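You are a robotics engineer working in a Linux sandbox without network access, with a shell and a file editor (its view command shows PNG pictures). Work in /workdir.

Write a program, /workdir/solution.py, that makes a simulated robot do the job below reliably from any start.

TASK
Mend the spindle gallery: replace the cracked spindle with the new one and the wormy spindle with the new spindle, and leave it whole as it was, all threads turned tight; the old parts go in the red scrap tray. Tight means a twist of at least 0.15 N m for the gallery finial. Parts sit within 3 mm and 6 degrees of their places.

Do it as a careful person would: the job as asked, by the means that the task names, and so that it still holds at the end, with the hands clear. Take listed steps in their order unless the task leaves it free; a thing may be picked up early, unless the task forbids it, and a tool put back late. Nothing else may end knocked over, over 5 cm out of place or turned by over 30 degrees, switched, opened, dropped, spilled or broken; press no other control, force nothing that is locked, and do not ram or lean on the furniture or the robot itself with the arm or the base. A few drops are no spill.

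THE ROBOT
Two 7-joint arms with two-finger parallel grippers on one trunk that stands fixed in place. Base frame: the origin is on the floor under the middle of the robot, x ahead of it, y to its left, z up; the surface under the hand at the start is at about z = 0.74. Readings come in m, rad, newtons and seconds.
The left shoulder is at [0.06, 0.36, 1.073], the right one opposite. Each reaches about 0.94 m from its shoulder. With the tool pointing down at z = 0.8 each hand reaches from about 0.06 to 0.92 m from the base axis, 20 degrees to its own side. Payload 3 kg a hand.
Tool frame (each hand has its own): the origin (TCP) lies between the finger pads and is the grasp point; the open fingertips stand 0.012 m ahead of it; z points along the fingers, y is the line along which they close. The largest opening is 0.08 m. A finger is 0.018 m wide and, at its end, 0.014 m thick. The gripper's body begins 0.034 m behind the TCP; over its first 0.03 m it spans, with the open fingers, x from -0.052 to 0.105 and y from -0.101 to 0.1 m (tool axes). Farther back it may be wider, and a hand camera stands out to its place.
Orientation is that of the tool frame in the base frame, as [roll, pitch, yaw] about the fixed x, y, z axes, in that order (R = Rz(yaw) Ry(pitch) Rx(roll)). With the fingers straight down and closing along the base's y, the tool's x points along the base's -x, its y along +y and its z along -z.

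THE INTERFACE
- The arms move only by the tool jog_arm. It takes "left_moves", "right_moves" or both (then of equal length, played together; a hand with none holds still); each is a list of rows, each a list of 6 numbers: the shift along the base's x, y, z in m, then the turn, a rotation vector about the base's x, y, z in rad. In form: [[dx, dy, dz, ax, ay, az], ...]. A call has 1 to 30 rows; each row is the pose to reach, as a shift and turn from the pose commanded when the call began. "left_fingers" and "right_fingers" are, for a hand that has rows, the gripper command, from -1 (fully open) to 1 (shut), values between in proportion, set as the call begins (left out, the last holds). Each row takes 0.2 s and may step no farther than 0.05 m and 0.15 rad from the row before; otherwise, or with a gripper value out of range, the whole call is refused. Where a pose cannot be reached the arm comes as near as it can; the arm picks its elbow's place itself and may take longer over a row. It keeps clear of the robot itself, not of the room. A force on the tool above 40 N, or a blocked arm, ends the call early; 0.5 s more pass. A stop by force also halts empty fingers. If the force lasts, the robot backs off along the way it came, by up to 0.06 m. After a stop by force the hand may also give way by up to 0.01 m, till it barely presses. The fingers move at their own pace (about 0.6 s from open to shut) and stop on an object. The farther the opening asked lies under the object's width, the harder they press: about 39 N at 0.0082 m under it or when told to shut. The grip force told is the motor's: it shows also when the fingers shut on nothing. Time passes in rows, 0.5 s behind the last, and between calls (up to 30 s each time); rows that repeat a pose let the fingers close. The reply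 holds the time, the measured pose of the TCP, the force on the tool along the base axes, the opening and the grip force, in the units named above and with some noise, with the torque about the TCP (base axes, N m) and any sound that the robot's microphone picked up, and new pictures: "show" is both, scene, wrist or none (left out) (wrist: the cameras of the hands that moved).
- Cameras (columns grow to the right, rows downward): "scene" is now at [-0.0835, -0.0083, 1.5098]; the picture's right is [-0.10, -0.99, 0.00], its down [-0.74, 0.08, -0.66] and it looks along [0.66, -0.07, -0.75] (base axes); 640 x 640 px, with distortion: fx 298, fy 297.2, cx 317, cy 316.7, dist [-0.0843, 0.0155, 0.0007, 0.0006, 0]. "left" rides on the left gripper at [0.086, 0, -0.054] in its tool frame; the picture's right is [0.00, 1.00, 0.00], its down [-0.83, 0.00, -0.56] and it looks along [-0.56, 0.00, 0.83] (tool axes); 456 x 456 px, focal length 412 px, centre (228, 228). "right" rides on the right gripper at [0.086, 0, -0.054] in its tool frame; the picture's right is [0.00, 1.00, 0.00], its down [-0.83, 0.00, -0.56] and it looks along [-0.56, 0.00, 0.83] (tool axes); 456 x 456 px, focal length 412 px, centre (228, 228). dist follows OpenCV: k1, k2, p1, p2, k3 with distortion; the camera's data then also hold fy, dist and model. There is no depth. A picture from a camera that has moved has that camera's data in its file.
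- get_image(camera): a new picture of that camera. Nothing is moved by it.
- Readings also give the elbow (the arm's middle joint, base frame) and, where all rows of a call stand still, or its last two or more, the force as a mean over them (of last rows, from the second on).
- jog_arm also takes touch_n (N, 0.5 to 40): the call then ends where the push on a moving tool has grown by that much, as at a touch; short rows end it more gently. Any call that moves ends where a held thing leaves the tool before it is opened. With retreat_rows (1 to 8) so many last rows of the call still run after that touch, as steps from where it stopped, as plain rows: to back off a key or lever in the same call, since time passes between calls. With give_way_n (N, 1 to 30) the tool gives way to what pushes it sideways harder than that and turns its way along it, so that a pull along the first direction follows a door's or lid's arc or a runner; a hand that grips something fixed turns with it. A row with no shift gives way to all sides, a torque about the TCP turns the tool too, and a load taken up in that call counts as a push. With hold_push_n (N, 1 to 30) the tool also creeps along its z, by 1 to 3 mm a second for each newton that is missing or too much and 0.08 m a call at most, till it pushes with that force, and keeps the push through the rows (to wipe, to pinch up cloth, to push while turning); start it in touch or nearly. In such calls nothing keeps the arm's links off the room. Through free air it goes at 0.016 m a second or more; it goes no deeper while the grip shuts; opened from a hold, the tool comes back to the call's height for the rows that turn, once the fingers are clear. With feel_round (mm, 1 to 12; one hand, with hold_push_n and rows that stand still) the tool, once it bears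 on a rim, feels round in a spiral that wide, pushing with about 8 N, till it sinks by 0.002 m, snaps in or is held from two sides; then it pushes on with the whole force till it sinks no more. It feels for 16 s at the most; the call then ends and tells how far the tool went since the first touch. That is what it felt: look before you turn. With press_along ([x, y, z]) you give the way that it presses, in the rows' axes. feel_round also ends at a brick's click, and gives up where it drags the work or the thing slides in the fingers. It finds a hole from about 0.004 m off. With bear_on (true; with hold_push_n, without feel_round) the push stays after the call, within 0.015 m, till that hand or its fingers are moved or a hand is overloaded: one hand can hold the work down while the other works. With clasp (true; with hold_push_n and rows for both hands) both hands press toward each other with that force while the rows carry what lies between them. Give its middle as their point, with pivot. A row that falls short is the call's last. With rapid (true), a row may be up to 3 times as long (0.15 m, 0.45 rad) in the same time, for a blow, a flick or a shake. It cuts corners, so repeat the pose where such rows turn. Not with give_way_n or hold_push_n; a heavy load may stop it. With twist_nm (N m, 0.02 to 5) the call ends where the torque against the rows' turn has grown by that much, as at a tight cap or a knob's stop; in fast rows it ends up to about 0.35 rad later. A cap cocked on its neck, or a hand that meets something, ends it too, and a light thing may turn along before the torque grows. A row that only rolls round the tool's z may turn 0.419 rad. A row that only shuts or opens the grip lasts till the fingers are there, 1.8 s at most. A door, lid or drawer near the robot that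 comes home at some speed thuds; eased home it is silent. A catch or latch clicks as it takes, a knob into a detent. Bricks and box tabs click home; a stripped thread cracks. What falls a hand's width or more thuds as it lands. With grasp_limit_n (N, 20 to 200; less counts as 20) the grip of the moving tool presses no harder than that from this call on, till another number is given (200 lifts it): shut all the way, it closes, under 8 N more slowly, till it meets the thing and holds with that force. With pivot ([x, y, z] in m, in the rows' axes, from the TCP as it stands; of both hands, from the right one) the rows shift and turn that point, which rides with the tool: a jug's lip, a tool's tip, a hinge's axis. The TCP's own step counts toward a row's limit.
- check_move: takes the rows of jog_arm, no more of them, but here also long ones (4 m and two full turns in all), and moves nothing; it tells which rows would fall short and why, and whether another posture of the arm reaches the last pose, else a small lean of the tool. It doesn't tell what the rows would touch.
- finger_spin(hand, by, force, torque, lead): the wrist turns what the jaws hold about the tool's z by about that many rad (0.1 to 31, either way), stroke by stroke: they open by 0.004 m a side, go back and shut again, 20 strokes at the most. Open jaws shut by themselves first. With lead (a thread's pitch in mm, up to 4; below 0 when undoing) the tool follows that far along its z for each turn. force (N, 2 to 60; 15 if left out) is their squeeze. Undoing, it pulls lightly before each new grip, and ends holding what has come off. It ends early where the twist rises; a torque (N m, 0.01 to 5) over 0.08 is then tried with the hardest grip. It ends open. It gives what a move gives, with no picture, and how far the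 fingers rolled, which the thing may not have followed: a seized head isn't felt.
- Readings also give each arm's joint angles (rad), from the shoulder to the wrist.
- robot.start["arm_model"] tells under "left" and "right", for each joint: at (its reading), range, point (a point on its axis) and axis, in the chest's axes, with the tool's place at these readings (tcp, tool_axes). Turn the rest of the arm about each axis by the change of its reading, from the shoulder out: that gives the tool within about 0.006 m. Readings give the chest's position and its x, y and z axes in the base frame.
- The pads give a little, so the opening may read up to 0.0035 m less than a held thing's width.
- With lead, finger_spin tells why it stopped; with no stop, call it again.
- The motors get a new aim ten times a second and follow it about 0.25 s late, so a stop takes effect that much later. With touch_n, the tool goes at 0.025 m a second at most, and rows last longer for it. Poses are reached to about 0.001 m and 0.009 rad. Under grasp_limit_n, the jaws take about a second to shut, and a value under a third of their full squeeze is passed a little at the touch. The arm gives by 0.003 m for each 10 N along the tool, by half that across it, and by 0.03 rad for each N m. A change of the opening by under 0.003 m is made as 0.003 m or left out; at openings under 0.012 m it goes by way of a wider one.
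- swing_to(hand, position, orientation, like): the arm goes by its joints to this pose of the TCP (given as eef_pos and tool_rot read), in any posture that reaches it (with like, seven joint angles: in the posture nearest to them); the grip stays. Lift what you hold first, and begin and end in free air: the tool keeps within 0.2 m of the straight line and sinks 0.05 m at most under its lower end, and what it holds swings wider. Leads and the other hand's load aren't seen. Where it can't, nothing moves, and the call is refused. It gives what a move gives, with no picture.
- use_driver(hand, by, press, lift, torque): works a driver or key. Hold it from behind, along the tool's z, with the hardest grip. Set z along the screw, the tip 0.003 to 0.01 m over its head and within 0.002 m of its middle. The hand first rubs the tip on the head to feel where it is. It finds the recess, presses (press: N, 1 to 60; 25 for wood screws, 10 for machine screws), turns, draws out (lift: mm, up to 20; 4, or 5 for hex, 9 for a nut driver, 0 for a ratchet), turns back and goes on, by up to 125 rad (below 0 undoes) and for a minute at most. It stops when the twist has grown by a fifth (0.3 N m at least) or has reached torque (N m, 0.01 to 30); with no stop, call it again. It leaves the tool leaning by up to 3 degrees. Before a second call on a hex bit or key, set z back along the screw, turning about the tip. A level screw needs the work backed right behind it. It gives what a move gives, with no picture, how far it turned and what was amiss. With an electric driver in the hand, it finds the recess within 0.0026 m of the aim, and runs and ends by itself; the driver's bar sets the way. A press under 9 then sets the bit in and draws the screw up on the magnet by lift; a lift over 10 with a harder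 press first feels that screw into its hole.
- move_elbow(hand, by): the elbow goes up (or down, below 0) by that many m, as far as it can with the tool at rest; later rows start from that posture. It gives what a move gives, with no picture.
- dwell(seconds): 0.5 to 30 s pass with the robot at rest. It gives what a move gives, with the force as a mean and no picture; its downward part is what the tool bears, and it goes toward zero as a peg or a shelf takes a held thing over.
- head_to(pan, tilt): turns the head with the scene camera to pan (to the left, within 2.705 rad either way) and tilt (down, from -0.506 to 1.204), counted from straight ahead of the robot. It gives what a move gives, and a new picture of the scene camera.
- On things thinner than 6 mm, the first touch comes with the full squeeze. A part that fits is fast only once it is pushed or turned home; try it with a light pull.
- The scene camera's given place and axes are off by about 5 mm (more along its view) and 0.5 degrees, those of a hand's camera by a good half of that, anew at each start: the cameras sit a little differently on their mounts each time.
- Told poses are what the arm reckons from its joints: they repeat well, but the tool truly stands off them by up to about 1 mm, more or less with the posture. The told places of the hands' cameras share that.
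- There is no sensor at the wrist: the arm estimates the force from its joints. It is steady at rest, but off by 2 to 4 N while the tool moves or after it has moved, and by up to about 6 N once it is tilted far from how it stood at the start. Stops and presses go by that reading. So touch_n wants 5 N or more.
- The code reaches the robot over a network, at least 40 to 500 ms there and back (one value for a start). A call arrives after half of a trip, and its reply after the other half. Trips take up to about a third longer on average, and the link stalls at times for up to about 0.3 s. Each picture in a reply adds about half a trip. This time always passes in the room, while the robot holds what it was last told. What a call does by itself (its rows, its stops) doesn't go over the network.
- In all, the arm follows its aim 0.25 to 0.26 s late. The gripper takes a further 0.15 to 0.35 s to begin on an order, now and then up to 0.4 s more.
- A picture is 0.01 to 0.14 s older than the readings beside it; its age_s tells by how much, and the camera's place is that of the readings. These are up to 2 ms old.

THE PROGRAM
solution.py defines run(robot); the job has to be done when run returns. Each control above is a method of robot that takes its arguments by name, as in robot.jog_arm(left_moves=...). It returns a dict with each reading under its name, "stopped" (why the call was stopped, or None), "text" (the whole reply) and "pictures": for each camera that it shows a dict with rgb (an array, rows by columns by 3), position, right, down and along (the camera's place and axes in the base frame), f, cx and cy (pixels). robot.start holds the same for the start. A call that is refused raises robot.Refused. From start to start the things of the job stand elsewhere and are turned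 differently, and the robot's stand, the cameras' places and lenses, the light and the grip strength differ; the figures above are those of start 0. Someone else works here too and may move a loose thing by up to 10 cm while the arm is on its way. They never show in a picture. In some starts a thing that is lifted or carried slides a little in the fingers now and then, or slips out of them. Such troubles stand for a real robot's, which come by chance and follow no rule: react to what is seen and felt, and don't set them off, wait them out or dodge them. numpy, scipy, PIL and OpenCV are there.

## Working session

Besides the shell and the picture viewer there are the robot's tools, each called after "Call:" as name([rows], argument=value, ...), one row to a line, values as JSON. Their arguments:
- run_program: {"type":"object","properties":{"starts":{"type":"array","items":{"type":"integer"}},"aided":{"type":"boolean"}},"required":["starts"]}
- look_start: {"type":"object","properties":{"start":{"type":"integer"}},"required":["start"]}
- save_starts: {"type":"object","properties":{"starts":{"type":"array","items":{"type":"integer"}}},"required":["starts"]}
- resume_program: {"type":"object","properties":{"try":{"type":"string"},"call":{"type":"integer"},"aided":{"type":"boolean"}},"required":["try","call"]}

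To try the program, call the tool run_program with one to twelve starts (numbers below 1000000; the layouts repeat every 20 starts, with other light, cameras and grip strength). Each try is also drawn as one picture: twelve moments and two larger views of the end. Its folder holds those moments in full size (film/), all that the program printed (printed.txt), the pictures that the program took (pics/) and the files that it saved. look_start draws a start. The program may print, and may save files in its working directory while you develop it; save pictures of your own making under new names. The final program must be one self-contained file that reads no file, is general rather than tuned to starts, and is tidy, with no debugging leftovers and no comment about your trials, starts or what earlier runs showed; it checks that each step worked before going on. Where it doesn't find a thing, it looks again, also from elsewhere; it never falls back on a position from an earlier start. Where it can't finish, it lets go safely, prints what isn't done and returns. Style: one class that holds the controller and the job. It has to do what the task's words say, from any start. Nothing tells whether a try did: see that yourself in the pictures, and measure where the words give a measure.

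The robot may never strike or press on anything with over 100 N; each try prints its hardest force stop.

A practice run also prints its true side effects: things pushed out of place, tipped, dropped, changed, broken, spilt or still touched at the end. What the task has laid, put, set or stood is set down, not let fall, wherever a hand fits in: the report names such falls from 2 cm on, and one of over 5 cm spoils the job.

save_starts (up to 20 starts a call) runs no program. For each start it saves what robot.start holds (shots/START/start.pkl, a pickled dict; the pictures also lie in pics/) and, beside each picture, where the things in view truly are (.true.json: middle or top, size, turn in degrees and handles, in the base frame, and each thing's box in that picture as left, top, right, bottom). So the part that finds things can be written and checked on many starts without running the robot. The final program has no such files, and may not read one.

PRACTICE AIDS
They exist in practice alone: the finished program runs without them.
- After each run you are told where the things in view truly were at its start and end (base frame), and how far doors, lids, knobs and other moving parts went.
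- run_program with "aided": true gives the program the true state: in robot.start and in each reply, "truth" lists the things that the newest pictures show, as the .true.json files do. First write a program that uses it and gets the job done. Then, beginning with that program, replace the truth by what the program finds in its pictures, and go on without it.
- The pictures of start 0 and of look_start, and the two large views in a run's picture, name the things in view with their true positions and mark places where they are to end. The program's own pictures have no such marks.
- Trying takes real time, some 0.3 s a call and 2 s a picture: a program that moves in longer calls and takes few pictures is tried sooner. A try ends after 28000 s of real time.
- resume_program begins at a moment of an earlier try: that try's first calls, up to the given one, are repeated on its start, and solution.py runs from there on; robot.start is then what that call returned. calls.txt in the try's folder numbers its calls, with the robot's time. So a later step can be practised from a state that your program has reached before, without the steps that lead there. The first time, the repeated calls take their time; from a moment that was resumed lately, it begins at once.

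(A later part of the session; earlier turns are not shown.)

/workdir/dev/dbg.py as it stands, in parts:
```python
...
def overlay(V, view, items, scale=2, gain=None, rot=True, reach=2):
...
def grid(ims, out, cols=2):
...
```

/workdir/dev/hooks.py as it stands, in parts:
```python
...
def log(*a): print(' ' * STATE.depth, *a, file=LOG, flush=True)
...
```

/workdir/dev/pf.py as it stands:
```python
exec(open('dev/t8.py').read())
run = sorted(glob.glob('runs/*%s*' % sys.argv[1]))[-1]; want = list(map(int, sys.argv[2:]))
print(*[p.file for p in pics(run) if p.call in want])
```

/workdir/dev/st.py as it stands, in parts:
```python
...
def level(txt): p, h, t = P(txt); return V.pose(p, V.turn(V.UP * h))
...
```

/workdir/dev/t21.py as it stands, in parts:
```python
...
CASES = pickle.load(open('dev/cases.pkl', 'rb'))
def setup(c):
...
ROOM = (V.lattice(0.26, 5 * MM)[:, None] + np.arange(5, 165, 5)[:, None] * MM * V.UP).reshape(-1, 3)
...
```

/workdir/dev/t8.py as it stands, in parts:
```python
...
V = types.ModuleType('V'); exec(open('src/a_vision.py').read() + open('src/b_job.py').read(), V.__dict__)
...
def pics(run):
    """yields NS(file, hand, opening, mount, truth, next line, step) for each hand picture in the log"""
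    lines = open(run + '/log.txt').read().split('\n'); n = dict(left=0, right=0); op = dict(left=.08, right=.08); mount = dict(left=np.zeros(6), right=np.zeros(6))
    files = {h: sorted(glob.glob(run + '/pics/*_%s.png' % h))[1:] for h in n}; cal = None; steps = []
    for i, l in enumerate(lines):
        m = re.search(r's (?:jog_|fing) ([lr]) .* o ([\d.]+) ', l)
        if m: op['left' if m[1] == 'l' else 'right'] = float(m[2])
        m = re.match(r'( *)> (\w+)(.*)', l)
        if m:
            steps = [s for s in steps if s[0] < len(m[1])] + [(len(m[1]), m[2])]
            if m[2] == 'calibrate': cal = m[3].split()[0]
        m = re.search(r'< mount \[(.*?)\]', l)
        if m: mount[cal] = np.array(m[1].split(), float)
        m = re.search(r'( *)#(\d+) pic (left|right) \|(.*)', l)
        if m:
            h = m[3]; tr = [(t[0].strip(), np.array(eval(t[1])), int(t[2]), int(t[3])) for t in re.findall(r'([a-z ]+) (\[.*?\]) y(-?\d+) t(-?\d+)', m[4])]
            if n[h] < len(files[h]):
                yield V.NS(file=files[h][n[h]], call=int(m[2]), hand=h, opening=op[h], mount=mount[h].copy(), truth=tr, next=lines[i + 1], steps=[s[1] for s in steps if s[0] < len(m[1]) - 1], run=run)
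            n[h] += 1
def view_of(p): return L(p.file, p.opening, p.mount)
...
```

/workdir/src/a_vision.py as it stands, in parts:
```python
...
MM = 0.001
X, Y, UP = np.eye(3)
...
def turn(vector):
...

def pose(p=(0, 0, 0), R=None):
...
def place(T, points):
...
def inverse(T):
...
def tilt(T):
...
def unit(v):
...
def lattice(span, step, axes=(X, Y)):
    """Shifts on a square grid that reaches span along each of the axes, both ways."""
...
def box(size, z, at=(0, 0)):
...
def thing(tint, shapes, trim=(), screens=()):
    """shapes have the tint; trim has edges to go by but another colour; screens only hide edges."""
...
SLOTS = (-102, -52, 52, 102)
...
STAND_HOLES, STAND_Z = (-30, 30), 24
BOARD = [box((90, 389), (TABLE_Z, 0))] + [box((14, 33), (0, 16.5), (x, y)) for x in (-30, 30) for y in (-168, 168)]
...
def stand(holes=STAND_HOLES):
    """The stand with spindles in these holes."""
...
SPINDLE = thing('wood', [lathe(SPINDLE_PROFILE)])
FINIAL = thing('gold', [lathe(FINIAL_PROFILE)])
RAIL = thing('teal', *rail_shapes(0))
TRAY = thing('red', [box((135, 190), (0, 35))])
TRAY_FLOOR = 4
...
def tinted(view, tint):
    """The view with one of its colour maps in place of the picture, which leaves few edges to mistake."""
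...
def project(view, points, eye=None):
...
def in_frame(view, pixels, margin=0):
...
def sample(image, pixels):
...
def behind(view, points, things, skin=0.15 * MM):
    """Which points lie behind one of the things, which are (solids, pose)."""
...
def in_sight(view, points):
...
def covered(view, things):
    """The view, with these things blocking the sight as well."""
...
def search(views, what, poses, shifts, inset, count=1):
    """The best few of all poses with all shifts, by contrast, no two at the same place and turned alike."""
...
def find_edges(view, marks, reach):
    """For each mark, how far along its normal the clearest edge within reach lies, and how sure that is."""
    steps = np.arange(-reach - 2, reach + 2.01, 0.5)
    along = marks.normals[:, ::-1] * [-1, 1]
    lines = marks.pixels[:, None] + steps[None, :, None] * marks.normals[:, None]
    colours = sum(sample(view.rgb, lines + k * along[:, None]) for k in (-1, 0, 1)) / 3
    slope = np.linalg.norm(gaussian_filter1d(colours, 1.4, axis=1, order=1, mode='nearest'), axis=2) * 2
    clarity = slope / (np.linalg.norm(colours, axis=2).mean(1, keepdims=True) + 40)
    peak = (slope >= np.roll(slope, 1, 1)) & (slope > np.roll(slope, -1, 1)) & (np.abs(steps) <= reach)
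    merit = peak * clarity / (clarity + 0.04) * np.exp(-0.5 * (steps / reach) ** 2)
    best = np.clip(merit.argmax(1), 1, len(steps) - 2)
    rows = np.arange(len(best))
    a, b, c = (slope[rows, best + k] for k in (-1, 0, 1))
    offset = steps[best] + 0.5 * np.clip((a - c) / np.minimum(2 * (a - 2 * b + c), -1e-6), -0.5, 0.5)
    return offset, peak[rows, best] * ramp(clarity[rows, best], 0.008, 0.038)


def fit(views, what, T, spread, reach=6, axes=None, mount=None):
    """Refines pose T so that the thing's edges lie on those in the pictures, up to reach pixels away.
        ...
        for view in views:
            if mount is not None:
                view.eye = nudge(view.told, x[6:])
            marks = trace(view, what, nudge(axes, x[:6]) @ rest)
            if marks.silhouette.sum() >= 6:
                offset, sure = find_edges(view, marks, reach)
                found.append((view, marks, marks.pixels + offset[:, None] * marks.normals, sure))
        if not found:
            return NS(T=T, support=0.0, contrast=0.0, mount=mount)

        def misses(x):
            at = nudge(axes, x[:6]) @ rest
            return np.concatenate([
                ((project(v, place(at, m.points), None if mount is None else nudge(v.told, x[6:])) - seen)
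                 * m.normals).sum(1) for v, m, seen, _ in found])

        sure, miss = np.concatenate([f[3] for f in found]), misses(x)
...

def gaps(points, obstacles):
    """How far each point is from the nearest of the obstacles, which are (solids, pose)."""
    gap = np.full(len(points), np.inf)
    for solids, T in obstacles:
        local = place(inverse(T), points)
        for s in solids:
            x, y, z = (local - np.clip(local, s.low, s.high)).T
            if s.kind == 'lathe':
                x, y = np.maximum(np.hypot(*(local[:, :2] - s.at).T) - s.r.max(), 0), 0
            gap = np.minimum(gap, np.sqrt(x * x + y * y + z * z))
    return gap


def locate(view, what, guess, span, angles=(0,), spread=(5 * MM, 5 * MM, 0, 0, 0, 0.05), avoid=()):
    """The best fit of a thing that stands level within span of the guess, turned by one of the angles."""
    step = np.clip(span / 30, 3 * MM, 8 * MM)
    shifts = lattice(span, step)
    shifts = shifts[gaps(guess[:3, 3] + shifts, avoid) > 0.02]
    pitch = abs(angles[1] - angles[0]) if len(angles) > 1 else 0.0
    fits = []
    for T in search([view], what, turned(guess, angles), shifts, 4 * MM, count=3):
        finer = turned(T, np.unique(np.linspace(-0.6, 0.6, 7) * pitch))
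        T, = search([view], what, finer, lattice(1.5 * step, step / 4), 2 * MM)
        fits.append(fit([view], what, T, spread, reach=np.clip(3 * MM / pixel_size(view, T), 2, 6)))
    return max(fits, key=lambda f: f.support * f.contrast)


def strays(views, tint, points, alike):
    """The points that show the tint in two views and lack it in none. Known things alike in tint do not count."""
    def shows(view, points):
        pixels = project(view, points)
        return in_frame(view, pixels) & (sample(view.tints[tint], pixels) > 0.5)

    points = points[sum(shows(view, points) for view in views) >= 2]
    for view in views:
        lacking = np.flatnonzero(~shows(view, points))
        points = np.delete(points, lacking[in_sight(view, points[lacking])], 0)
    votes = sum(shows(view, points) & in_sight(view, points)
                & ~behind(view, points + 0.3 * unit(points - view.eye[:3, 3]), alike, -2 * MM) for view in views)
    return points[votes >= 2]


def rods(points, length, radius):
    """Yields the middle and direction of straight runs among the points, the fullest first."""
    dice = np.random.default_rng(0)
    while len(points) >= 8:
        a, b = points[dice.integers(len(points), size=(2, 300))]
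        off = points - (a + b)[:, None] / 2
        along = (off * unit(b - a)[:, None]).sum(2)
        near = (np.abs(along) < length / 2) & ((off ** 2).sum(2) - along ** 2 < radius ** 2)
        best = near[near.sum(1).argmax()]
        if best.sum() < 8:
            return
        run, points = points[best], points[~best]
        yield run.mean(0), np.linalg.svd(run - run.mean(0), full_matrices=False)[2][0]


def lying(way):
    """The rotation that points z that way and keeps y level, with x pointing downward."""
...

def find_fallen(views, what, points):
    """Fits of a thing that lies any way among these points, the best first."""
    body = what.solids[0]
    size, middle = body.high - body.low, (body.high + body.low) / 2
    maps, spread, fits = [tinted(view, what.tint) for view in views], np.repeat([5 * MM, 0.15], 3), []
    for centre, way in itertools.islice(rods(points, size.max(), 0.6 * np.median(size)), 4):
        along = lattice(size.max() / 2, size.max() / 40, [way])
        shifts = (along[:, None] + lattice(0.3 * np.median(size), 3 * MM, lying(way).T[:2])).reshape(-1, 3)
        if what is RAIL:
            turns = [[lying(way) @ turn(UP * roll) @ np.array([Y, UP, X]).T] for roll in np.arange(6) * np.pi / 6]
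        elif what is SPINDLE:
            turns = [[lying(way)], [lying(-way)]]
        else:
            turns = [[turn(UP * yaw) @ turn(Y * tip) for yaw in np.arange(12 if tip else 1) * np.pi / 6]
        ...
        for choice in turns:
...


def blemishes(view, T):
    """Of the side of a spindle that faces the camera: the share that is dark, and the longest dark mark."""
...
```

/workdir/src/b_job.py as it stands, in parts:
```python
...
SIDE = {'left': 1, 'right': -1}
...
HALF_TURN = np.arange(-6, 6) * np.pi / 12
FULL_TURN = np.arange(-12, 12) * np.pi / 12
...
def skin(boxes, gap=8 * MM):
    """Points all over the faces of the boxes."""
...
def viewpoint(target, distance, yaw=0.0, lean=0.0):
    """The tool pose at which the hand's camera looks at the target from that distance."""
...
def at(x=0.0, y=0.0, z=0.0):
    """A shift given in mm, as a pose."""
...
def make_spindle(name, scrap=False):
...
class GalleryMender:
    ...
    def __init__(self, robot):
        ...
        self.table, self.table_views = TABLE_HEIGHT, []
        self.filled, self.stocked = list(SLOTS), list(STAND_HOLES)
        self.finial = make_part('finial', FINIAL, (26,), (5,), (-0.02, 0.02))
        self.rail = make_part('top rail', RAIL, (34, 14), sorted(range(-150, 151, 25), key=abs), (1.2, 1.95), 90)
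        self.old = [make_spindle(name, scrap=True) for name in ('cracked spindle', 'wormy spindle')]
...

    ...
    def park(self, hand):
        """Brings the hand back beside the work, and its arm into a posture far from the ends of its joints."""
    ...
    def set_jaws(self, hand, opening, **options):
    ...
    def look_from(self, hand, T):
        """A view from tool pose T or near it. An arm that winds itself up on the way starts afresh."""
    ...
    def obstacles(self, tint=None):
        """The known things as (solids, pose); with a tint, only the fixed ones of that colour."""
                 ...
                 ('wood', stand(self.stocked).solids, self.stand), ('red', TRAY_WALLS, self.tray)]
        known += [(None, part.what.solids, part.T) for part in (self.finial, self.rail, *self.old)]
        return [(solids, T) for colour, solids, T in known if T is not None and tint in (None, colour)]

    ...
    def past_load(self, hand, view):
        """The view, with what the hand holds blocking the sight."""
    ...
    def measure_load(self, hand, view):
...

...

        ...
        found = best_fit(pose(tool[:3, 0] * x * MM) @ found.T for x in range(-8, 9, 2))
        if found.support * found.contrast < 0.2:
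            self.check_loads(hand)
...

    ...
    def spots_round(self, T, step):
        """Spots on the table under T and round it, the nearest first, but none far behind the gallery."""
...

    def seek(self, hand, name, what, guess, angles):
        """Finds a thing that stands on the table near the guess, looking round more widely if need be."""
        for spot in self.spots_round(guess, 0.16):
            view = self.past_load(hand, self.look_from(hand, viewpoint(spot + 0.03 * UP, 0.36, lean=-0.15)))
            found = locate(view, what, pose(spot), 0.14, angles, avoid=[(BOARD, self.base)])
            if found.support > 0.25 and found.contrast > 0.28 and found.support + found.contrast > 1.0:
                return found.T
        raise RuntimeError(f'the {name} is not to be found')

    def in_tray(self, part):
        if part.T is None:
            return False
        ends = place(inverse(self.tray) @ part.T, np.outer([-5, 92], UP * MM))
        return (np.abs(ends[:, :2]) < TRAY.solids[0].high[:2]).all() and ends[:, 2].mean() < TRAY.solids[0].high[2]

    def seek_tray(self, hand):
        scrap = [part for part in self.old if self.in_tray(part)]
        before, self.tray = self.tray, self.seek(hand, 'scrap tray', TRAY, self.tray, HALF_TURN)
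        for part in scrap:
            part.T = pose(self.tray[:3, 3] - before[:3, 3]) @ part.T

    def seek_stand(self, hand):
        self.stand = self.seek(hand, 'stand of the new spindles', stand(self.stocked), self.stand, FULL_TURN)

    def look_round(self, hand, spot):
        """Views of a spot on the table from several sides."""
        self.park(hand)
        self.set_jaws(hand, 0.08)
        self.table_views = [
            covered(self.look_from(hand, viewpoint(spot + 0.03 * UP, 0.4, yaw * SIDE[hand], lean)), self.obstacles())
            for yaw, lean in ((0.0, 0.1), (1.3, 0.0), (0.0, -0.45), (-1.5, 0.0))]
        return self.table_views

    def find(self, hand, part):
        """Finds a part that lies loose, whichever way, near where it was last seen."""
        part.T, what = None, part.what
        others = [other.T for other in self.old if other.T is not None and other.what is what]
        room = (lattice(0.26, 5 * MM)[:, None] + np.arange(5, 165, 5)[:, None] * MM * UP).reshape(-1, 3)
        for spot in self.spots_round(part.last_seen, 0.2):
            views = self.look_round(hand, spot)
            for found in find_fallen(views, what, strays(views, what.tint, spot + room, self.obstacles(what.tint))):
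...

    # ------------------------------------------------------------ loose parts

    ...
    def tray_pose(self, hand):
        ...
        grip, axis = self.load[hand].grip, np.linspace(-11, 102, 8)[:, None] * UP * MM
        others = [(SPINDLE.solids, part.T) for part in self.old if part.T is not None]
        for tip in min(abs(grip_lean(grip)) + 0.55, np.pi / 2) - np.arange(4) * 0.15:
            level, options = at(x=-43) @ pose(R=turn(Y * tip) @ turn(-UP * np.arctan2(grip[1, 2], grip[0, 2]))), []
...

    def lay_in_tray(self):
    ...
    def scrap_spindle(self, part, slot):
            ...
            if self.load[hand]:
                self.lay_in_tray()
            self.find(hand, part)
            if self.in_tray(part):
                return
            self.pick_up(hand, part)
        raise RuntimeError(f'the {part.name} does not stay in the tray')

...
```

View /workdir/pics/x.png

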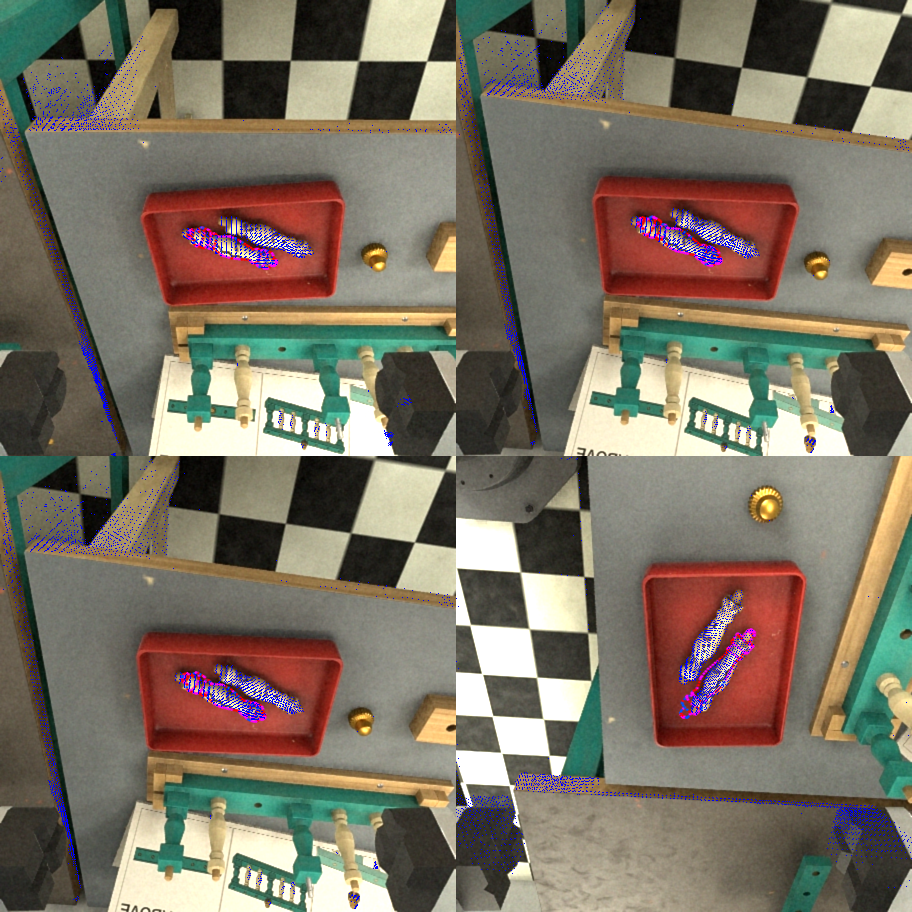

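```bash
cd /workdir && n=$(grep -n "> look_round" runs/021_start41/log.txt | sed -n 3p | cut -d: -f1); sed -n "$n,+32p" runs/021_start41/log.txt | sed -E 's/\|.*//; s/F \[.*\] Tz.* q / q /' | cut -c1-260; grep -c "out of reach" runs/021_*/log.txt
```

```text
    > look_round left [ 0.4782 -0.179   0.7397]
     > park left
        #237 647.2s jog_ l n3  -> [0.5111, -0.1075, 0.9215] [3.134, -0.55, -1.99]  q [0.2, 0.5, 0.6, 1.9, 0.4, 0.7, 1.5]
        #238 651.0s jog_ l n14  -> [0.4198, 0.4101, 1.0996] [-3.138, 0.005, 3.14]  q [-0.3, -0.6, 0.1, 2.6, 0.1, 1.2, -0.2]
        #239 653.6s swin l n0 {'position': [0.42, 0.41, 1.1], 'orientation': [3.141592653589793, 0.0, 3.141592653589793], 'like': [0.6, -0.75, -0.6, 2.55, -0.45, 1.27, 0.3]} -> [0.42, 0.4092, 1.0995] [3.136, 0.004, -3.142]  q [0.6, -0.8, -0.6, 2.6, -0.4, 1.3, 
       #240 655.5s jog_ l n1 {'left_fingers': -1.0} -> [0.4199, 0.4093, 1.0996] [3.138, 0.004, -3.142]  q [0.6, -0.8, -0.6, 2.6, -0.4, 1.3, 0.3]
       #241 660.4s jog_ l n16  -> [0.3136, -0.178, 1.0324] [-3.138, 0.093, -3.14]  q [1.0, 0.2, 0.1, 2.0, -0.1, 1.0, 1.2]
       #242 pic left 
       #243 663.0s jog_ l n11  -> [0.3262, -0.1922, 1.0338] [-3.131, 0.084, -3.007]  q [1.1, 0.2, 0.0, 1.9, -0.1, 1.0, 1.3] !! left hand out of reach, approached as far as the arm can: row 2 (row 2: the arm would meet the other arm; short by 0.015 m and 0.105 
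       #244 pic left 
       #245 664.8s jog_ l n5  -> [0.3262, -0.1922, 1.0337] [-3.131, 0.084, -3.007]  q [1.1, 0.2, 0.0, 1.9, -0.1, 1.0, 1.3] !! left hand out of reach, approached as far as the arm can: row 1 (row 1: the arm would meet the other arm; short by 0.031 m and 0.105 r
       #246 pic left 
       #247 669.5s jog_ l n14  -> [0.4685, -0.041, 1.0464] [-3.138, 0.001, 1.637]  q [0.8, 0.1, -0.0, 2.0, 0.0, 1.0, -0.7]
       #248 pic left 
    < look_round [4]
       fit wood <[ 0.5053 -0.183   0.7676] h-98.2 t97.9> s0.22 c0.26
       fit wood <[ 0.5059 -0.1835  0.7689] h-98.2 t98.2> s0.47 c0.23
       fit wood <[ 0.513  -0.0978  0.758 ] h-99.2 t84.8> s0.26 c0.25
       fit wood <[ 0.512  -0.0968  0.7585] h-99.6 t85.2> s0.46 c0.22
       fit wood <[ 0.4816 -0.1855  0.7494] h84.8 t74.4> s0.26 c0.31
       fit wood <[ 0.4832 -0.1864  0.7495] h85.0 t74.8> s0.46 c0.28
       fit wood <[ 0.4945 -0.1046  0.7802] h83.4 t111.5> s0.27 c0.31
       fit wood <[ 0.4944 -0.1052  0.7778] h83.4 t110.0> s0.51 c0.29
       fit wood <[ 0.3079 -0.2441  0.8861] h146.3 t144.4> s0.20 c0.23
       fit wood <[ 0.3085 -0.2436  0.8852] h146.3 t144.0> s0.37 c0.23
       fit wood <[ 0.3462 -0.2723  0.8155] h146.3 t33.8> s0.20 c0.14
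       fit wood <[ 0.3461 -0.272   0.8148] h146.3 t33.1> s0.41 c0.12
       fit wood <[ 0.344  -0.2837  0.8104] h118.0 t129.2> s0.37 c0.23
       fit wood <[ 0.3437 -0.2827  0.8114] h118.0 t128.4> s0.40 c0.23
       fit wood <[ 0.3636 -0.3213  0.7758] h118.0 t48.9> s0.28 c0.18
       fit wood <[ 0.3637 -0.3227  0.7755] h118.0 t49.7> s0.35 c0.17
    > look_round left [ 0.2782 -0.179   0.7397]
     > park left
runs/021_start33/log.txt:4
runs/021_start37/log.txt:0
runs/021_start39/log.txt:0
runs/021_start41/log.txt:8
runs/021_start47/log.txt:2
runs/021_start51/log.txt:0
runs/021_start53/log.txt:4
runs/021_start58/log.txt:10
runs/021_start59/log.txt:2
runs/021_start62/log.txt:4
runs/021_start65/log.txt:6
runs/021_start66/log.txt:4
```

```bash
cd /workdir && cat > dev/t24.py <<'EOF'
"""area of the tray's floor that is covered, in the pictures of seek_tray"""
exec(open('dev/st.py').read())
import collections
out = collections.defaultdict(list)
for run in sorted(glob.glob('runs/02*')):
    lines = open(run + '/log.txt').read().split('\n')
    for p in pics(run):
        if p.steps[-2:] == ['seek_tray', 'seek'] and 'locate' in p.next:
            T = level(p.next); m = re.search(r's([\d.]+) c([\d.]+)', p.next)
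            if float(m[1]) + float(m[2]) < 1.0: continue
            n = sum(t[0].endswith('sp') and (np.abs(V.place(V.inverse(T), t[1])[:2]) < [0.066, 0.094]).all() and t[1][2] < 0.78 for t in p.truth)
            v = view_of(p)
            g = V.lattice(0.09, 2 * MM); g = g[np.abs(g[:, 0]) < 0.063] + V.UP * 0.014
            pts = V.place(T, g); px = V.project(v, pts)
            a = (V.sample(v.tints['red'] + v.tints['gold'], px) < 0.5) & V.in_sight(v, pts)
            rim = V.place(T, V.skin([V.box((132, 187), (35, 35.01))], 2 * MM)); loc = V.place(V.inverse(T), rim)
            rim = rim[((np.abs(loc[:, 0]) > 0.0655) & (np.abs(loc[:, 1]) < 0.08)) | ((np.abs(loc[:, 1]) > 0.093) & (np.abs(loc[:, 0]) < 0.055))]
            r = (V.sample(v.tints['wood'], V.project(v, rim)) > 0.5).mean()
            out[n].append((int(a.sum() * 4), round(float(r), 3), round(float(V.in_sight(v, pts).mean()), 2), run[5:], p.call, p.opening))
for n, a in sorted(out.items()):
    a.sort(); print(n, len(a), a[:3], a[len(a) // 2], a[-3:], 'rim', sorted(a, key=lambda x: -x[1])[:3], sep='\n  ')
EOF
time python3 dev/t24.py
```

```text
0
  71
  [(0, 0.0, 1.0, '020_start60', 60, 0.0799), (0, 0.0, 1.0, '020_start60', 160, 0.0796), (0, 0.0, 1.0, '020_start61', 60, 0.08)]
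  (0, 0.0, 1.0, '021_start51', 60, 0.0794)
  [(0, 0.027, 1.0, '021_start65', 171, 0.0796), (0, 0.04, 1.0, '022_start65', 60, 0.08), (0, 0.069, 1.0, '021_start65', 60, 0.08)]
  rim
  [(0, 0.069, 1.0, '021_start65', 60, 0.08), (0, 0.04, 1.0, '022_start65', 60, 0.08), (0, 0.027, 1.0, '021_start65', 171, 0.0796)]
1
  43
  [(1992, 0.0, 1.0, '022_start62', 247, 0.0316), (2024, 0.026, 1.0, '022_start67', 317, 0.0799), (2036, 0.0, 1.0, '021_start58', 220, 0.0316)]
  (2076, 0.0, 1.0, '022_start71', 288, 0.0)
  [(2192, 0.0, 1.0, '022_start60', 244, 0.0316), (2196, 0.0, 1.0, '020_start60', 243, 0.0316), (2196, 0.0, 1.0, '022_start68', 312, 0.032)]
  rim
  [(2084, 0.044, 1.0, '020_start63', 263, 0.0), (2080, 0.04, 1.0, '022_start63', 288, 0.0), (2108, 0.038, 1.0, '021_start65', 246, 0.0316)]
2
  36
  [(0, 0.0, 0.0, '022_start60', 379, 0.0496), (0, 0.0, 0.02, '022_start60', 413, 0.0799), (0, 0.0, 0.02, '022_start60', 683, 0.0799)]
  (4260, 0.0, 1.0, '021_start59', 317, 0.0499)
  [(4576, 0.0, 1.0, '022_start63', 433, 0.0498), (4716, 0.0, 1.0, '022_start61', 447, 0.0498), (4720, 0.0, 1.0, '022_start61', 483, 0.08)]
  rim
  [(4144, 0.077, 1.0, '021_start65', 353, 0.0499), (4132, 0.011, 1.0, '020_start69', 408, 0.08), (4140, 0.007, 1.0, '020_start69', 428, 0.0798)]
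real	0m6.468s
user	0m6.356s
sys	0m0.204s
```

```bash
cd /workdir && cat >> dev/t24.py <<'EOF'
print([x[0] for x in out[2]]); print([x for x in out[2] if x[0] < 3800])
EOF
python3 dev/t24.py | tail -2; grep -n "#379\|#378\|#38[01]" runs/022_start60/log.txt | cut -c1-250; python3 dev/pf.py 022_start60 379 413
```

```text
[0, 0, 0, 0, 0, 4076, 4112, 4132, 4132, 4132, 4136, 4140, 4144, 4156, 4164, 4168, 4172, 4204, 4260, 4300, 4308, 4324, 4328, 4332, 4336, 4368, 4392, 4408, 4448, 4464, 4480, 4548, 4572, 4576, 4716, 4720]
[(0, 0.0, 0.0, '022_start60', 379, 0.0496), (0, 0.0, 0.02, '022_start60', 413, 0.0799), (0, 0.0, 0.02, '022_start60', 683, 0.0799), (0, 0.0, 0.08, '022_start60', 911, 0.0799), (0, 0.0, 0.09, '022_start60', 547, 0.0799)]
921:      #378 781.2s jog_ r n8  -> [0.4196, -0.1105, 1.0283] [3.14, -0.152, 3.138] F [0.6, -0.5, -1.5] Tz 0.01 o 0.0496 0.0 q [2.0, -0.8, -1.3, 2.3, -0.7, 1.3, 1.2]
922:      #379 pic right | sp [0.669, -0.056, 0.818] y-90 t0; sp [0.669, 0.047, 0.818] y-90 t0; sp [0.669, 0.097, 0.818] y-90 t0; sp [0.669, -0.107, 0.818] y-90 t0; top rail [0.669, -0.005, 0.869] y-90 t0; finial [0.53, 0.036, 0.755] y-130 t0; cracke
929:        #380 784.5s jog_ r n8  -> [0.4209, -0.4092, 1.1006] [-3.135, 0.0, -3.135] F [0.1, -0.1, 0.6] Tz -0.06 o 0.0496 0.1 q [1.2, -1.3, -0.9, 2.5, -0.9, 1.7, 0.7]
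930:        #381 787.0s swin r n0 {'position': [0.42, -0.41, 1.1], 'orientation': [3.141592653589793, 0.0, 3.141592653589793], 'like': [0.6, -0.75, -0.6, 2.55, -0.45, 1.27, 0.3]} -> [0.4196, -0.41, 1.1] [-3.14, 0.002, -3.138] F [0.4, 0.6, 0.2] Tz 0.0
runs/022_start60/pics/371_right.png runs/022_start60/pics/409_right.png
```

```bash
cd /workdir && ls runs/022_start60/pics/*right.png | wc -l; grep -c "pic right" runs/022_start60/log.txt; ls runs/022_start60/pics/*left.png | wc -l; grep -c "pic left" runs/022_start60/log.txt; cat runs/022_start60/pics/371_right.json | head -c 300
```

```text
143
142
37
36
{"position": [0.6012, -0.2405, 1.1015], "right": [0.9639, 0.2661, 0.0027], "down": [0.2183, -0.7967, 0.5636], "along": [0.1522, -0.5428, -0.826], "f": 411.6, "cx": 228.0, "cy": 228.0, "age_s": 0.025}
```

```bash
cd /workdir && cp src/b_job.py dev/b_job_v21.py && cp src/a_vision.py dev/a_vision_v21.py && sed -i "s/files = {h: sorted(glob.glob(run + '\/pics\/\*_%s.png' % h))\[1:\]/files = {h: sorted(glob.glob(run + '\/pics\/*_%s.png' % h), key=lambda f: int(f.split('\/')[-1].split('_')[0]))[1:]/" dev/t8.py && python3 dev/t20.py 10 | tail -3 && cat > dev/t25.py <<'EOF'
"""search for spindles outside the tray: variants"""
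exec(open('dev/t21.py').read().split("def one")[0])
def outside(c): return [x for x in c['loose'] if not (np.abs(V.place(V.inverse(c['tray']), x[1])[:2]) < [0.066, 0.094]).all() and np.linalg.norm(x[1][:2] - c['spot'][:2]) < 0.25]
def strays(views, tint, points, alike, mode):
    def shows(view, points):
        pixels = V.project(view, points)
        return V.in_frame(view, pixels) & (V.sample(view.tints[tint], pixels) > 0.5)
    points = points[sum(shows(view, points) for view in views) >= 2]
    for view in views:
        lacking = np.flatnonzero(~shows(view, points))
        points = np.delete(points, lacking[V.in_sight(view, points[lacking])], 0)
    seen = [shows(view, points) & V.in_sight(view, points) for view in views]
    votes = sum(s & ~V.behind(view, points + 0.3 * V.unit(points - view.eye[:3, 3]), alike, -2 * MM) for s, view in zip(seen, views))
    if mode == 0: return points[votes >= 2]
    if mode == 1: return points[(votes >= 1) & (sum(seen) >= 3) | (votes >= 2)]
    if mode == 2: return points[(votes >= 1) & (sum(seen) >= 3)]
def one(a):
    i, mode = a; c = CASES[i]; j, views = setup(c); t = time.time()
    pts = strays(views, 'wood', c['spot'] + ROOM, j.obstacles('wood'), mode)
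    pts = pts[V.gaps(pts, [(V.TRAY.solids, j.tray)]) > 0]
    fs = V.find_fallen(views, V.SPINDLE, pts); xs = outside(c)
    fs = [f for f in fs if V.place(f.T, V.UP * 0.044)[2] > j.table + 0.005]
    if not fs: return '%3d m%d n%4d none' % (i, mode, len(pts))
    f = fs[0]; m = V.place(f.T, V.UP * 0.044); x = min(xs, key=lambda x: np.linalg.norm(x[1] - m)); d = np.linalg.norm(x[1] - m)
    ok = f.support > 0.58 and f.contrast > 0.25
    return '%3d m%d n%4d %s s%.2f c%.2f d%4.0f %s %s t%d %s' % (i, mode, len(pts), 'ok   ' if ok and d < 0.006 else 'GHOST' if ok else 'MISS ', f.support, f.contrast, d * 1e3, c['run'], (V.place(V.inverse(c['base']), x[1]) * 1e3).round(), x[3], '')
if __name__ == '__main__':
    which = [(i, int(m)) for i, c in enumerate(CASES) if outside(c) for m in sys.argv[1]]
    if len(sys.argv) > 2: which = [w for w in which if str(w[0]) in sys.argv[2:]]
    with Pool(2) as Pl: out = Pl.map(one, which)
    bad = {o.split()[0] for o in out if 'ok  ' not in o}
    print(*[o for o in out if o.split()[0] in bad or len(sys.argv) > 2], sep='\n')
    for m in sys.argv[1]: print(m, sum('ok  ' in o for o in out if ' m' + m in o), 'of', len(out) // len(sys.argv[1]))
EOF
time python3 dev/t25.py 012
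```

```text
109 192
 12 m0 n 832 MISS  s0.39 c0.60 d 130 019_start67 [-41. -36.  18.] t61 
 12 m1 n 832 MISS  s0.39 c0.60 d 130 019_start67 [-41. -36.  18.] t61 
 12 m2 n 832 MISS  s0.39 c0.60 d 130 019_start67 [-41. -36.  18.] t61 
 13 m0 n 404 MISS  s0.48 c0.49 d 142 019_start67 [-41. -36.  18.] t61 
 13 m1 n 468 MISS  s0.47 c0.49 d 142 019_start67 [-41. -36.  18.] t61 
 13 m2 n 287 MISS  s0.47 c0.49 d 142 019_start67 [-41. -36.  18.] t61 
 25 m0 n 831 ok    s0.79 c0.55 d   3 020_start61 [-58.  83.  -2.] t91 
 25 m1 n 915 MISS  s0.46 c0.30 d  21 020_start61 [-58.  83.  -2.] t91 
 25 m2 n 609 ok    s0.79 c0.55 d   3 020_start61 [-58.  83.  -2.] t91 
 94 m0 n 258 MISS  s0.41 c0.23 d  40 022_start67 [-42. -69.  16.] t62 
 94 m1 n 307 MISS  s0.52 c0.28 d   9 022_start67 [-42. -69.  16.] t62 
 94 m2 n 138 MISS  s0.46 c0.31 d   7 022_start67 [-42. -69.  16.] t62 
103 m0 n2717 MISS  s0.53 c0.47 d  17 022_start71 [-125.  -28.   -3.] t91 
103 m1 n3175 ok    s0.65 c0.63 d   3 022_start71 [-125.  -28.   -3.] t91 
103 m2 n3060 ok    s0.76 c0.69 d   1 022_start71 [-125.  -28.   -3.] t91 
106 m0 n1682 ok    s0.75 c0.60 d   4 022_start71 [-121.  -38.   -3.] t91 
106 m1 n1682 ok    s0.75 c0.60 d   4 022_start71 [-121.  -38.   -3.] t91 
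106 m2 n 102 MISS  s0.29 c0.26 d 286 022_start71 [-248.  -30.   -3.] t91 
0 36 of 40
1 36 of 40
2 36 of 40
real	3m28.492s
user	6m49.523s
sys	0m3.200s
```

```bash
cd /workdir && python3 - <<'EOF'
s = open('src/a_vision.py').read()
old = s[s.index('def find_fallen('):s.index('def blemishes(')]
new = '''def fit_along(views, what, centre, way):
    """The best fit of a thing that lies with its middle near the centre and its length about along the way."""
    body = what.solids[0]
    size, middle = body.high - body.low, (body.high + body.low) / 2
    along = lattice(size.max() / 2, size.max() / 40, [way])
    shifts = (along[:, None] + lattice(0.3 * np.median(size), 3 * MM, lying(way).T[:2])).reshape(-1, 3)
    if what is RAIL:
        turns = [[lying(way) @ turn(UP * roll) @ np.array([Y, UP, X]).T] for roll in np.arange(6) * np.pi / 6]
    elif what is SPINDLE:
        turns = [[lying(way)], [lying(-way)]]
    else:
        turns = [[turn(UP * yaw) @ turn(Y * tip) for yaw in np.arange(12 if tip else 1) * np.pi / 6]
                 for tip in (0.0, 0.8, 1.5, 2.0)]
        shifts = lattice(6 * MM, 2 * MM, np.eye(3))
    maps, spread, fits = [tinted(view, what.tint) for view in views], np.repeat([5 * MM, 0.15], 3), []
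    for choice in turns:
        T, = search(views, what, [pose(centre - R @ middle, R) for R in choice], shifts, 2.5 * MM)
        T = fit(maps, what, T, spread, 8, T @ pose(middle)).T
        fits.append(fit(views, what, T, spread / 2, 4, T @ pose(middle)))
    found = max(fits, key=merit)
    return NS(**vars(found), centre=place(found.T, middle), way=found.T[:3, size.argmax()])


def find_fallen(views, what, points):
    """Fits of a thing that lies any way among these points, the best first."""
    size, fits = what.solids[0].high - what.solids[0].low, []
    for centre, way in itertools.islice(rods(points, size.max(), 0.6 * np.median(size)), 6):
        fits.append(fit_along(views, what, centre, way))
        for _ in range(3):
            if 0.08 < merit(fits[-1]) < 0.45:
                again = fit_along(views, what, fits[-1].centre, fits[-1].way)
                if merit(again) < merit(fits[-1]) + 0.005:
                    break
                fits[-1] = again
        if merit(fits[-1]) >= 0.45:
            break
    return sorted(fits, key=merit, reverse=True)


'''
s = s.replace(old, new)
s = s.replace('''def gaps(points, obstacles):''', '''def merit(found):
    return found.support * found.contrast


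def gaps(points, obstacles):''')
s = s.replace('key=lambda f: f.support * f.contrast', 'key=merit')
s = s.replace('''    merit = peak * clarity / (clarity + 0.04) * np.exp(-0.5 * (steps / reach) ** 2)
    best = np.clip(merit.argmax(1), 1, len(steps) - 2)''', '''    score = peak * clarity / (clarity + 0.04) * np.exp(-0.5 * (steps / reach) ** 2)
    best = np.clip(score.argmax(1), 1, len(steps) - 2)''')
s = s.replace("return NS(T=T, support=0.0, contrast=0.0, mount=mount)", "return NS(T=T, support=0.0, contrast=0.0, mount=mount)")
open('src/a_vision.py', 'w').write(s)
EOF
time python3 dev/t25.py 01
```

```text
 12 m0 n 832 GHOST s0.89 c0.94 d 137 019_start67 [-41. -36.  18.] t61 
 12 m1 n 832 GHOST s0.89 c0.94 d 137 019_start67 [-41. -36.  18.] t61 
 13 m0 n 404 GHOST s0.78 c0.72 d 137 019_start67 [-41. -36.  18.] t61 
 13 m1 n 468 GHOST s0.79 c0.72 d 137 019_start67 [-41. -36.  18.] t61 
 24 m0 n 557 GHOST s0.73 c0.77 d 200 020_start61 [-58.  83.  -2.] t91 
 24 m1 n 673 ok    s0.81 c0.51 d   3 020_start61 [-58.  83.  -2.] t91 
103 m0 n2717 MISS  s0.53 c0.49 d  14 022_start71 [-125.  -28.   -3.] t91 
103 m1 n3175 ok    s0.75 c0.69 d   1 022_start71 [-125.  -28.   -3.] t91 
0 36 of 40
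1 38 of 40
real	1m39.777s
user	3m14.607s
sys	0m2.102s
```

```bash
cd /workdir && python3 - <<'EOF'
s = open('src/a_vision.py').read()
old = s[s.index('def find_fallen('):s.index('def blemishes(')]
new = '''def find_fallen(views, what, points, possible):
    """The pose of a thing that lies any way among these points, with its middle at a possible place, or None."""
    size, fits = what.solids[0].high - what.solids[0].low, []
    for centre, way in itertools.islice(rods(points, size.max(), 0.6 * np.median(size)), 6):
        found = fit_along(views, what, centre, way)
        for _ in range(3):
            again = fit_along(views, what, found.centre, found.way) if 0.08 < merit(found) < 0.45 else found
            if merit(again) < merit(found) + 0.005:
                break
            found = again
        if found.support > 0.6 and found.contrast > 0.25 and possible(found.centre):
            fits.append(found)
            if merit(found) > 0.45:
                break
    return max(fits, key=merit).T if fits else None


'''
s = s.replace(old, new)
old = s[s.index("    votes = sum(shows(view, points) & in_sight"):s.index('def rods(')]
new = '''    seen = [shows(view, points) & in_sight(view, points) for view in views]
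    apart_from_known = sum(mask & ~behind(view, points + 0.3 * unit(points - view.eye[:3, 3]), alike, -2 * MM)
                           for mask, view in zip(seen, views))
    return points[(apart_from_known >= 1) & (apart_from_known + sum(seen) >= 4)]


'''
s = s.replace(old, new)
open('src/a_vision.py', 'w').write(s)

s = open('src/b_job.py').read()
s = s.replace('key=lambda f: f.support * f.contrast', 'key=merit').replace('if found.support * found.contrast < 0.2:', 'if merit(found) < 0.2:')
s = s.replace('''        self.filled, self.stocked = list(SLOTS), list(STAND_HOLES)
''', '''        self.filled, self.stocked = list(SLOTS), list(STAND_HOLES)
        self.scrap, self.scrapped = [], 0
''')
s = s.replace('''        known += [(None, part.what.solids, part.T) for part in (self.finial, self.rail, *self.old)]
''', '''        known += [(None, part.what.solids, part.T) for part in (self.finial, self.rail)]
        known += [(None, SPINDLE.solids, T) for T in self.scrap]
''')
old = s[s.index('    def seek(self'):s.index('    # ------------------------------------------------------------ loose parts')]
new = '''    def seek(self, hand, name, what, guess, angles):
        """Finds a thing that stands on the table near the guess, looking round more widely if need be."""
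        for spot in self.spots_round(guess, 0.16):
            view = self.past_load(hand, self.look_from(hand, viewpoint(spot + 0.03 * UP, 0.36, lean=-0.15)))
            found = locate(view, what, pose(spot), 0.14, angles, avoid=[(BOARD, self.base)])
            if found.support > 0.25 and found.contrast > 0.28 and found.support + found.contrast > 1.0:
                return found.T, view
        raise RuntimeError(f'the {name} is not to be found')

    def seek_tray(self, hand):
        """Finds the tray, and the spindles in it by how much of its floor they hide."""
        self.tray, view = self.seek(hand, 'scrap tray', TRAY, self.tray, HALF_TURN)
        floor = lattice(0.09, 2 * MM)
        floor = place(self.tray @ at(z=TRAY_FLOOR + 10), floor[np.abs(floor[:, 0]) < 0.063])
        bare = sample(view.tints['red'] + view.tints['gold'], project(view, floor)) > 0.5
        taken = floor[in_sight(view, floor) & ~bare]
        runs = itertools.islice(rods(taken, 0.11, 0.012), int(len(taken) * 2 ** 2 / SPINDLE_AREA + 0.3))
        self.scrap = [pose(middle, lying(way)) @ at(z=-44) for middle, way in runs]

    def seek_stand(self, hand):
        self.stand, _ = self.seek(hand, 'stand of the new spindles', stand(self.stocked), self.stand, FULL_TURN)

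    def look_round(self, hand, spot):
        """Views of a spot on the table from several sides."""
        self.park(hand)
        self.set_jaws(hand, 0.08)
        self.table_views = [
            covered(self.look_from(hand, viewpoint(spot + 0.03 * UP, 0.4, yaw * SIDE[hand], lean)), self.obstacles())
            for yaw, lean in ((-1.5, 0.0), (0.0, -0.45), (0.0, 0.1), (1.3, 0.0))]
        return self.table_views

    def find(self, hand, part):
        """Finds a part that lies loose, whichever way, near where it was last seen. Spindles in the tray are scrap."""
        def possible(points):
            in_tray = gaps(points, [(TRAY.solids, self.tray)]) == 0
            return (points[:, 2] > self.table + 4 * MM) & ~(in_tray & (what is SPINDLE))

        part.T, what = None, part.what
        room = (lattice(0.26, 5 * MM)[:, None] + np.arange(5, 165, 5)[:, None] * MM * UP).reshape(-1, 3)
        for spot in self.spots_round(part.last_seen, 0.2):
            views = self.look_round(hand, spot)
            points = strays(views, what.tint, spot + room, self.obstacles(what.tint))
            T = find_fallen(views, what, points[possible(points)], lambda centre: possible(centre[None])[0])
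            if T is not None:
                part.T = part.last_seen = pose(T[:3, 3]) if what is FINIAL and tilt(T) < 0.12 else T
                return
        raise RuntimeError(f'the {part.name} is not to be found')

'''
s = s.replace(old, new)
s = s.replace('''        others = [(SPINDLE.solids, part.T) for part in self.old if part.T is not None]
''', '''        others = [(SPINDLE.solids, T) for T in self.scrap]
''')
s = s.replace('''                self.lay_in_tray()
            self.find(hand, part)
            if self.in_tray(part):
                return
''', '''                self.lay_in_tray()
                self.seek_tray(hand)
            if len(self.scrap) > self.scrapped:
                self.scrapped += 1
                return
''')
open('src/b_job.py', 'w').write(s)
s = open('src/a_vision.py').read()
s = s.replace('''FINIAL = thing('gold',''', '''SPINDLE_AREA = 2100  # in square mm: what a spindle that lies on a surface hides of it
FINIAL = thing('gold',''')
open('src/a_vision.py', 'w').write(s)
EOF
cat > dev/t25.py <<'EOF'
"""search for spindles outside the tray"""
exec(open('dev/t21.py').read().split("def one")[0])
def outside(c): return [x for x in c['loose'] if not (np.abs(V.place(V.inverse(c['tray']), x[1])[:2]) < [0.066, 0.094]).all() and np.linalg.norm(x[1][:2] - c['spot'][:2]) < 0.25]
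def one(i):
    c = CASES[i]; j, views = setup(c); t = time.time(); part = V.make_spindle('x'); part.last_seen = V.pose(c['spot'])
    j.spots_round = lambda *a: [c['spot']]; j.look_round = lambda *a: views; xs = outside(c)
    try: j.find('left', part)
    except RuntimeError: return '%3d %s %s' % (i, 'MISS' if xs else 'ok  ', c['run'])
    m = V.place(part.T, V.UP * 0.044); d = min([np.linalg.norm(x[1] - m) for x in c['loose']] + [9])
    return '%3d %s d%4.0f %s %s %.0fs' % (i, 'ok  ' if d < 0.006 else 'GHOST', d * 1e3, c['run'], m.round(3), time.time() - t)
if __name__ == '__main__':
    with Pool(2) as Pl: out = Pl.map(one, range(len(CASES)), 2)
    print(*[o for o in out if 'ok  ' not in o], sep='\n'); print(len(out))
EOF
time python3 dev/t25.py
```

```text
 12 MISS 019_start67
 13 MISS 019_start67
 15 GHOST d9000 019_start68 [0.516 0.016 0.796] 1s
 40 GHOST d9000 020_start68 [0.516 0.015 0.796] 1s
 45 GHOST d 407 020_start69 [0.885 0.043 0.821] 8s
 88 GHOST d 192 022_start63 [ 0.67  -0.155  0.818] 7s
 96 GHOST d9000 022_start68 [0.514 0.02  0.796] 1s
109
real	5m45.119s
user	11m22.134s
sys	0m1.630s
```

```bash
cd /workdir && cat > dev/t23.py <<'EOF'
exec(open('dev/t21.py').read().split("def one")[0])
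ims = []
for i in map(int, sys.argv[1:]):
    c = CASES[i]; j, views = setup(c)
    print(c['run'], c['filled'], c['tray'][:3, 3], [(x[0], x[1]) for x in c['loose']])
    pts = V.strays(views, 'wood', c['spot'] + ROOM, j.obstacles('wood')); pts = pts[V.gaps(pts, [(V.TRAY.solids, j.tray)]) > 0]; print(len(pts)); fs = []
    for cc, w in itertools.islice(V.rods(pts, 0.11, 0.0126), 6):
        f = V.fit_along(views, V.SPINDLE, cc, w); fs.append(f); print('rod', cc.round(3), w.round(2), f.centre.round(3), f.way.round(2), 's%.2f c%.2f' % (f.support, f.contrast))
    for v in views:
        im = overlay(V, v, [(V.SPINDLE, max(fs, key=V.merit).T)], scale=1, rot=False)
        for p in V.project(v, pts): cv2.circle(im, tuple(p.round().astype(int)), 0, (255, 0, 0), -1)
        ims.append(cv2.resize(im, None, fx=0.7, fy=0.7, interpolation=cv2.INTER_AREA))
grid(ims, 'pics/x.png', 4)
EOF
python3 dev/t23.py 45 13
```

```text
020_start69 [-102, 52, 102] [ 0.5788 -0.2234  0.7402] [('cracked sp', array([ 0.555, -0.185,  0.754])), ('wormy sp', array([ 0.593, -0.246,  0.754]))]
514
rod [ 0.753 -0.361  0.751] [ 1.   -0.03 -0.01] [ 0.737 -0.362  0.749] [-1.   -0.01 -0.01] s0.46 c0.15
rod [ 0.547 -0.362  0.749] [ 0.99 -0.1  -0.04] [ 0.6  -0.37  0.74] [ 1.   -0.07 -0.03] s0.47 c0.21
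rod [ 0.42  -0.291  0.801] [ 0.18 -0.69 -0.7 ] [ 0.414 -0.299  0.796] [-0.16  0.72  0.67] s0.48 c0.28
rod [ 0.754 -0.36   0.756] [0.93 0.28 0.26] [ 0.708 -0.375  0.736] [-0.92 -0.27 -0.29] s0.32 c0.25
rod [ 0.556 -0.18   0.777] [0.76 0.65 0.  ] [ 0.551 -0.191  0.772] [-0.74 -0.66  0.1 ] s0.51 c0.29
rod [0.848 0.006 0.839] [ 0.63  0.6  -0.49] [0.885 0.044 0.821] [-0.62 -0.61  0.5 ] s0.81 c0.33
019_start67 [-102, 52, 102] [ 0.5054 -0.1341  0.7397] [('cracked sp', array([ 0.499, -0.128,  0.754])), ('wormy sp', array([ 0.629, -0.09 ,  0.77 ]))]
468
rod [ 0.622 -0.36   0.751] [ 0.99 -0.12 -0.08] [ 0.646 -0.369  0.741] [-0.98  0.1   0.15] s0.49 c0.34
rod [ 0.493 -0.126  0.781] [0.67 0.74 0.05] [ 0.493 -0.129  0.768] [ 0.69  0.72 -0.1 ] s0.47 c0.49
rod [ 0.602 -0.098  0.761] [0.24 0.36 0.9 ] [ 0.587 -0.116  0.718] [-0.18 -0.39 -0.9 ] s0.52 c0.38
rod [ 0.608 -0.365  0.748] [ 0.96 -0.25 -0.14] [ 0.644 -0.376  0.736] [-0.94  0.29  0.16] s0.39 c0.32
rod [ 0.609 -0.097  0.754] [ 0.91  0.03 -0.41] [ 0.635 -0.095  0.744] [ 0.94  0.08 -0.32] s0.46 c0.27
rod [ 0.488 -0.126  0.798] [0.65 0.74 0.16] [ 0.49  -0.126  0.781] [-0.58 -0.77 -0.27] s0.37 c0.24
```

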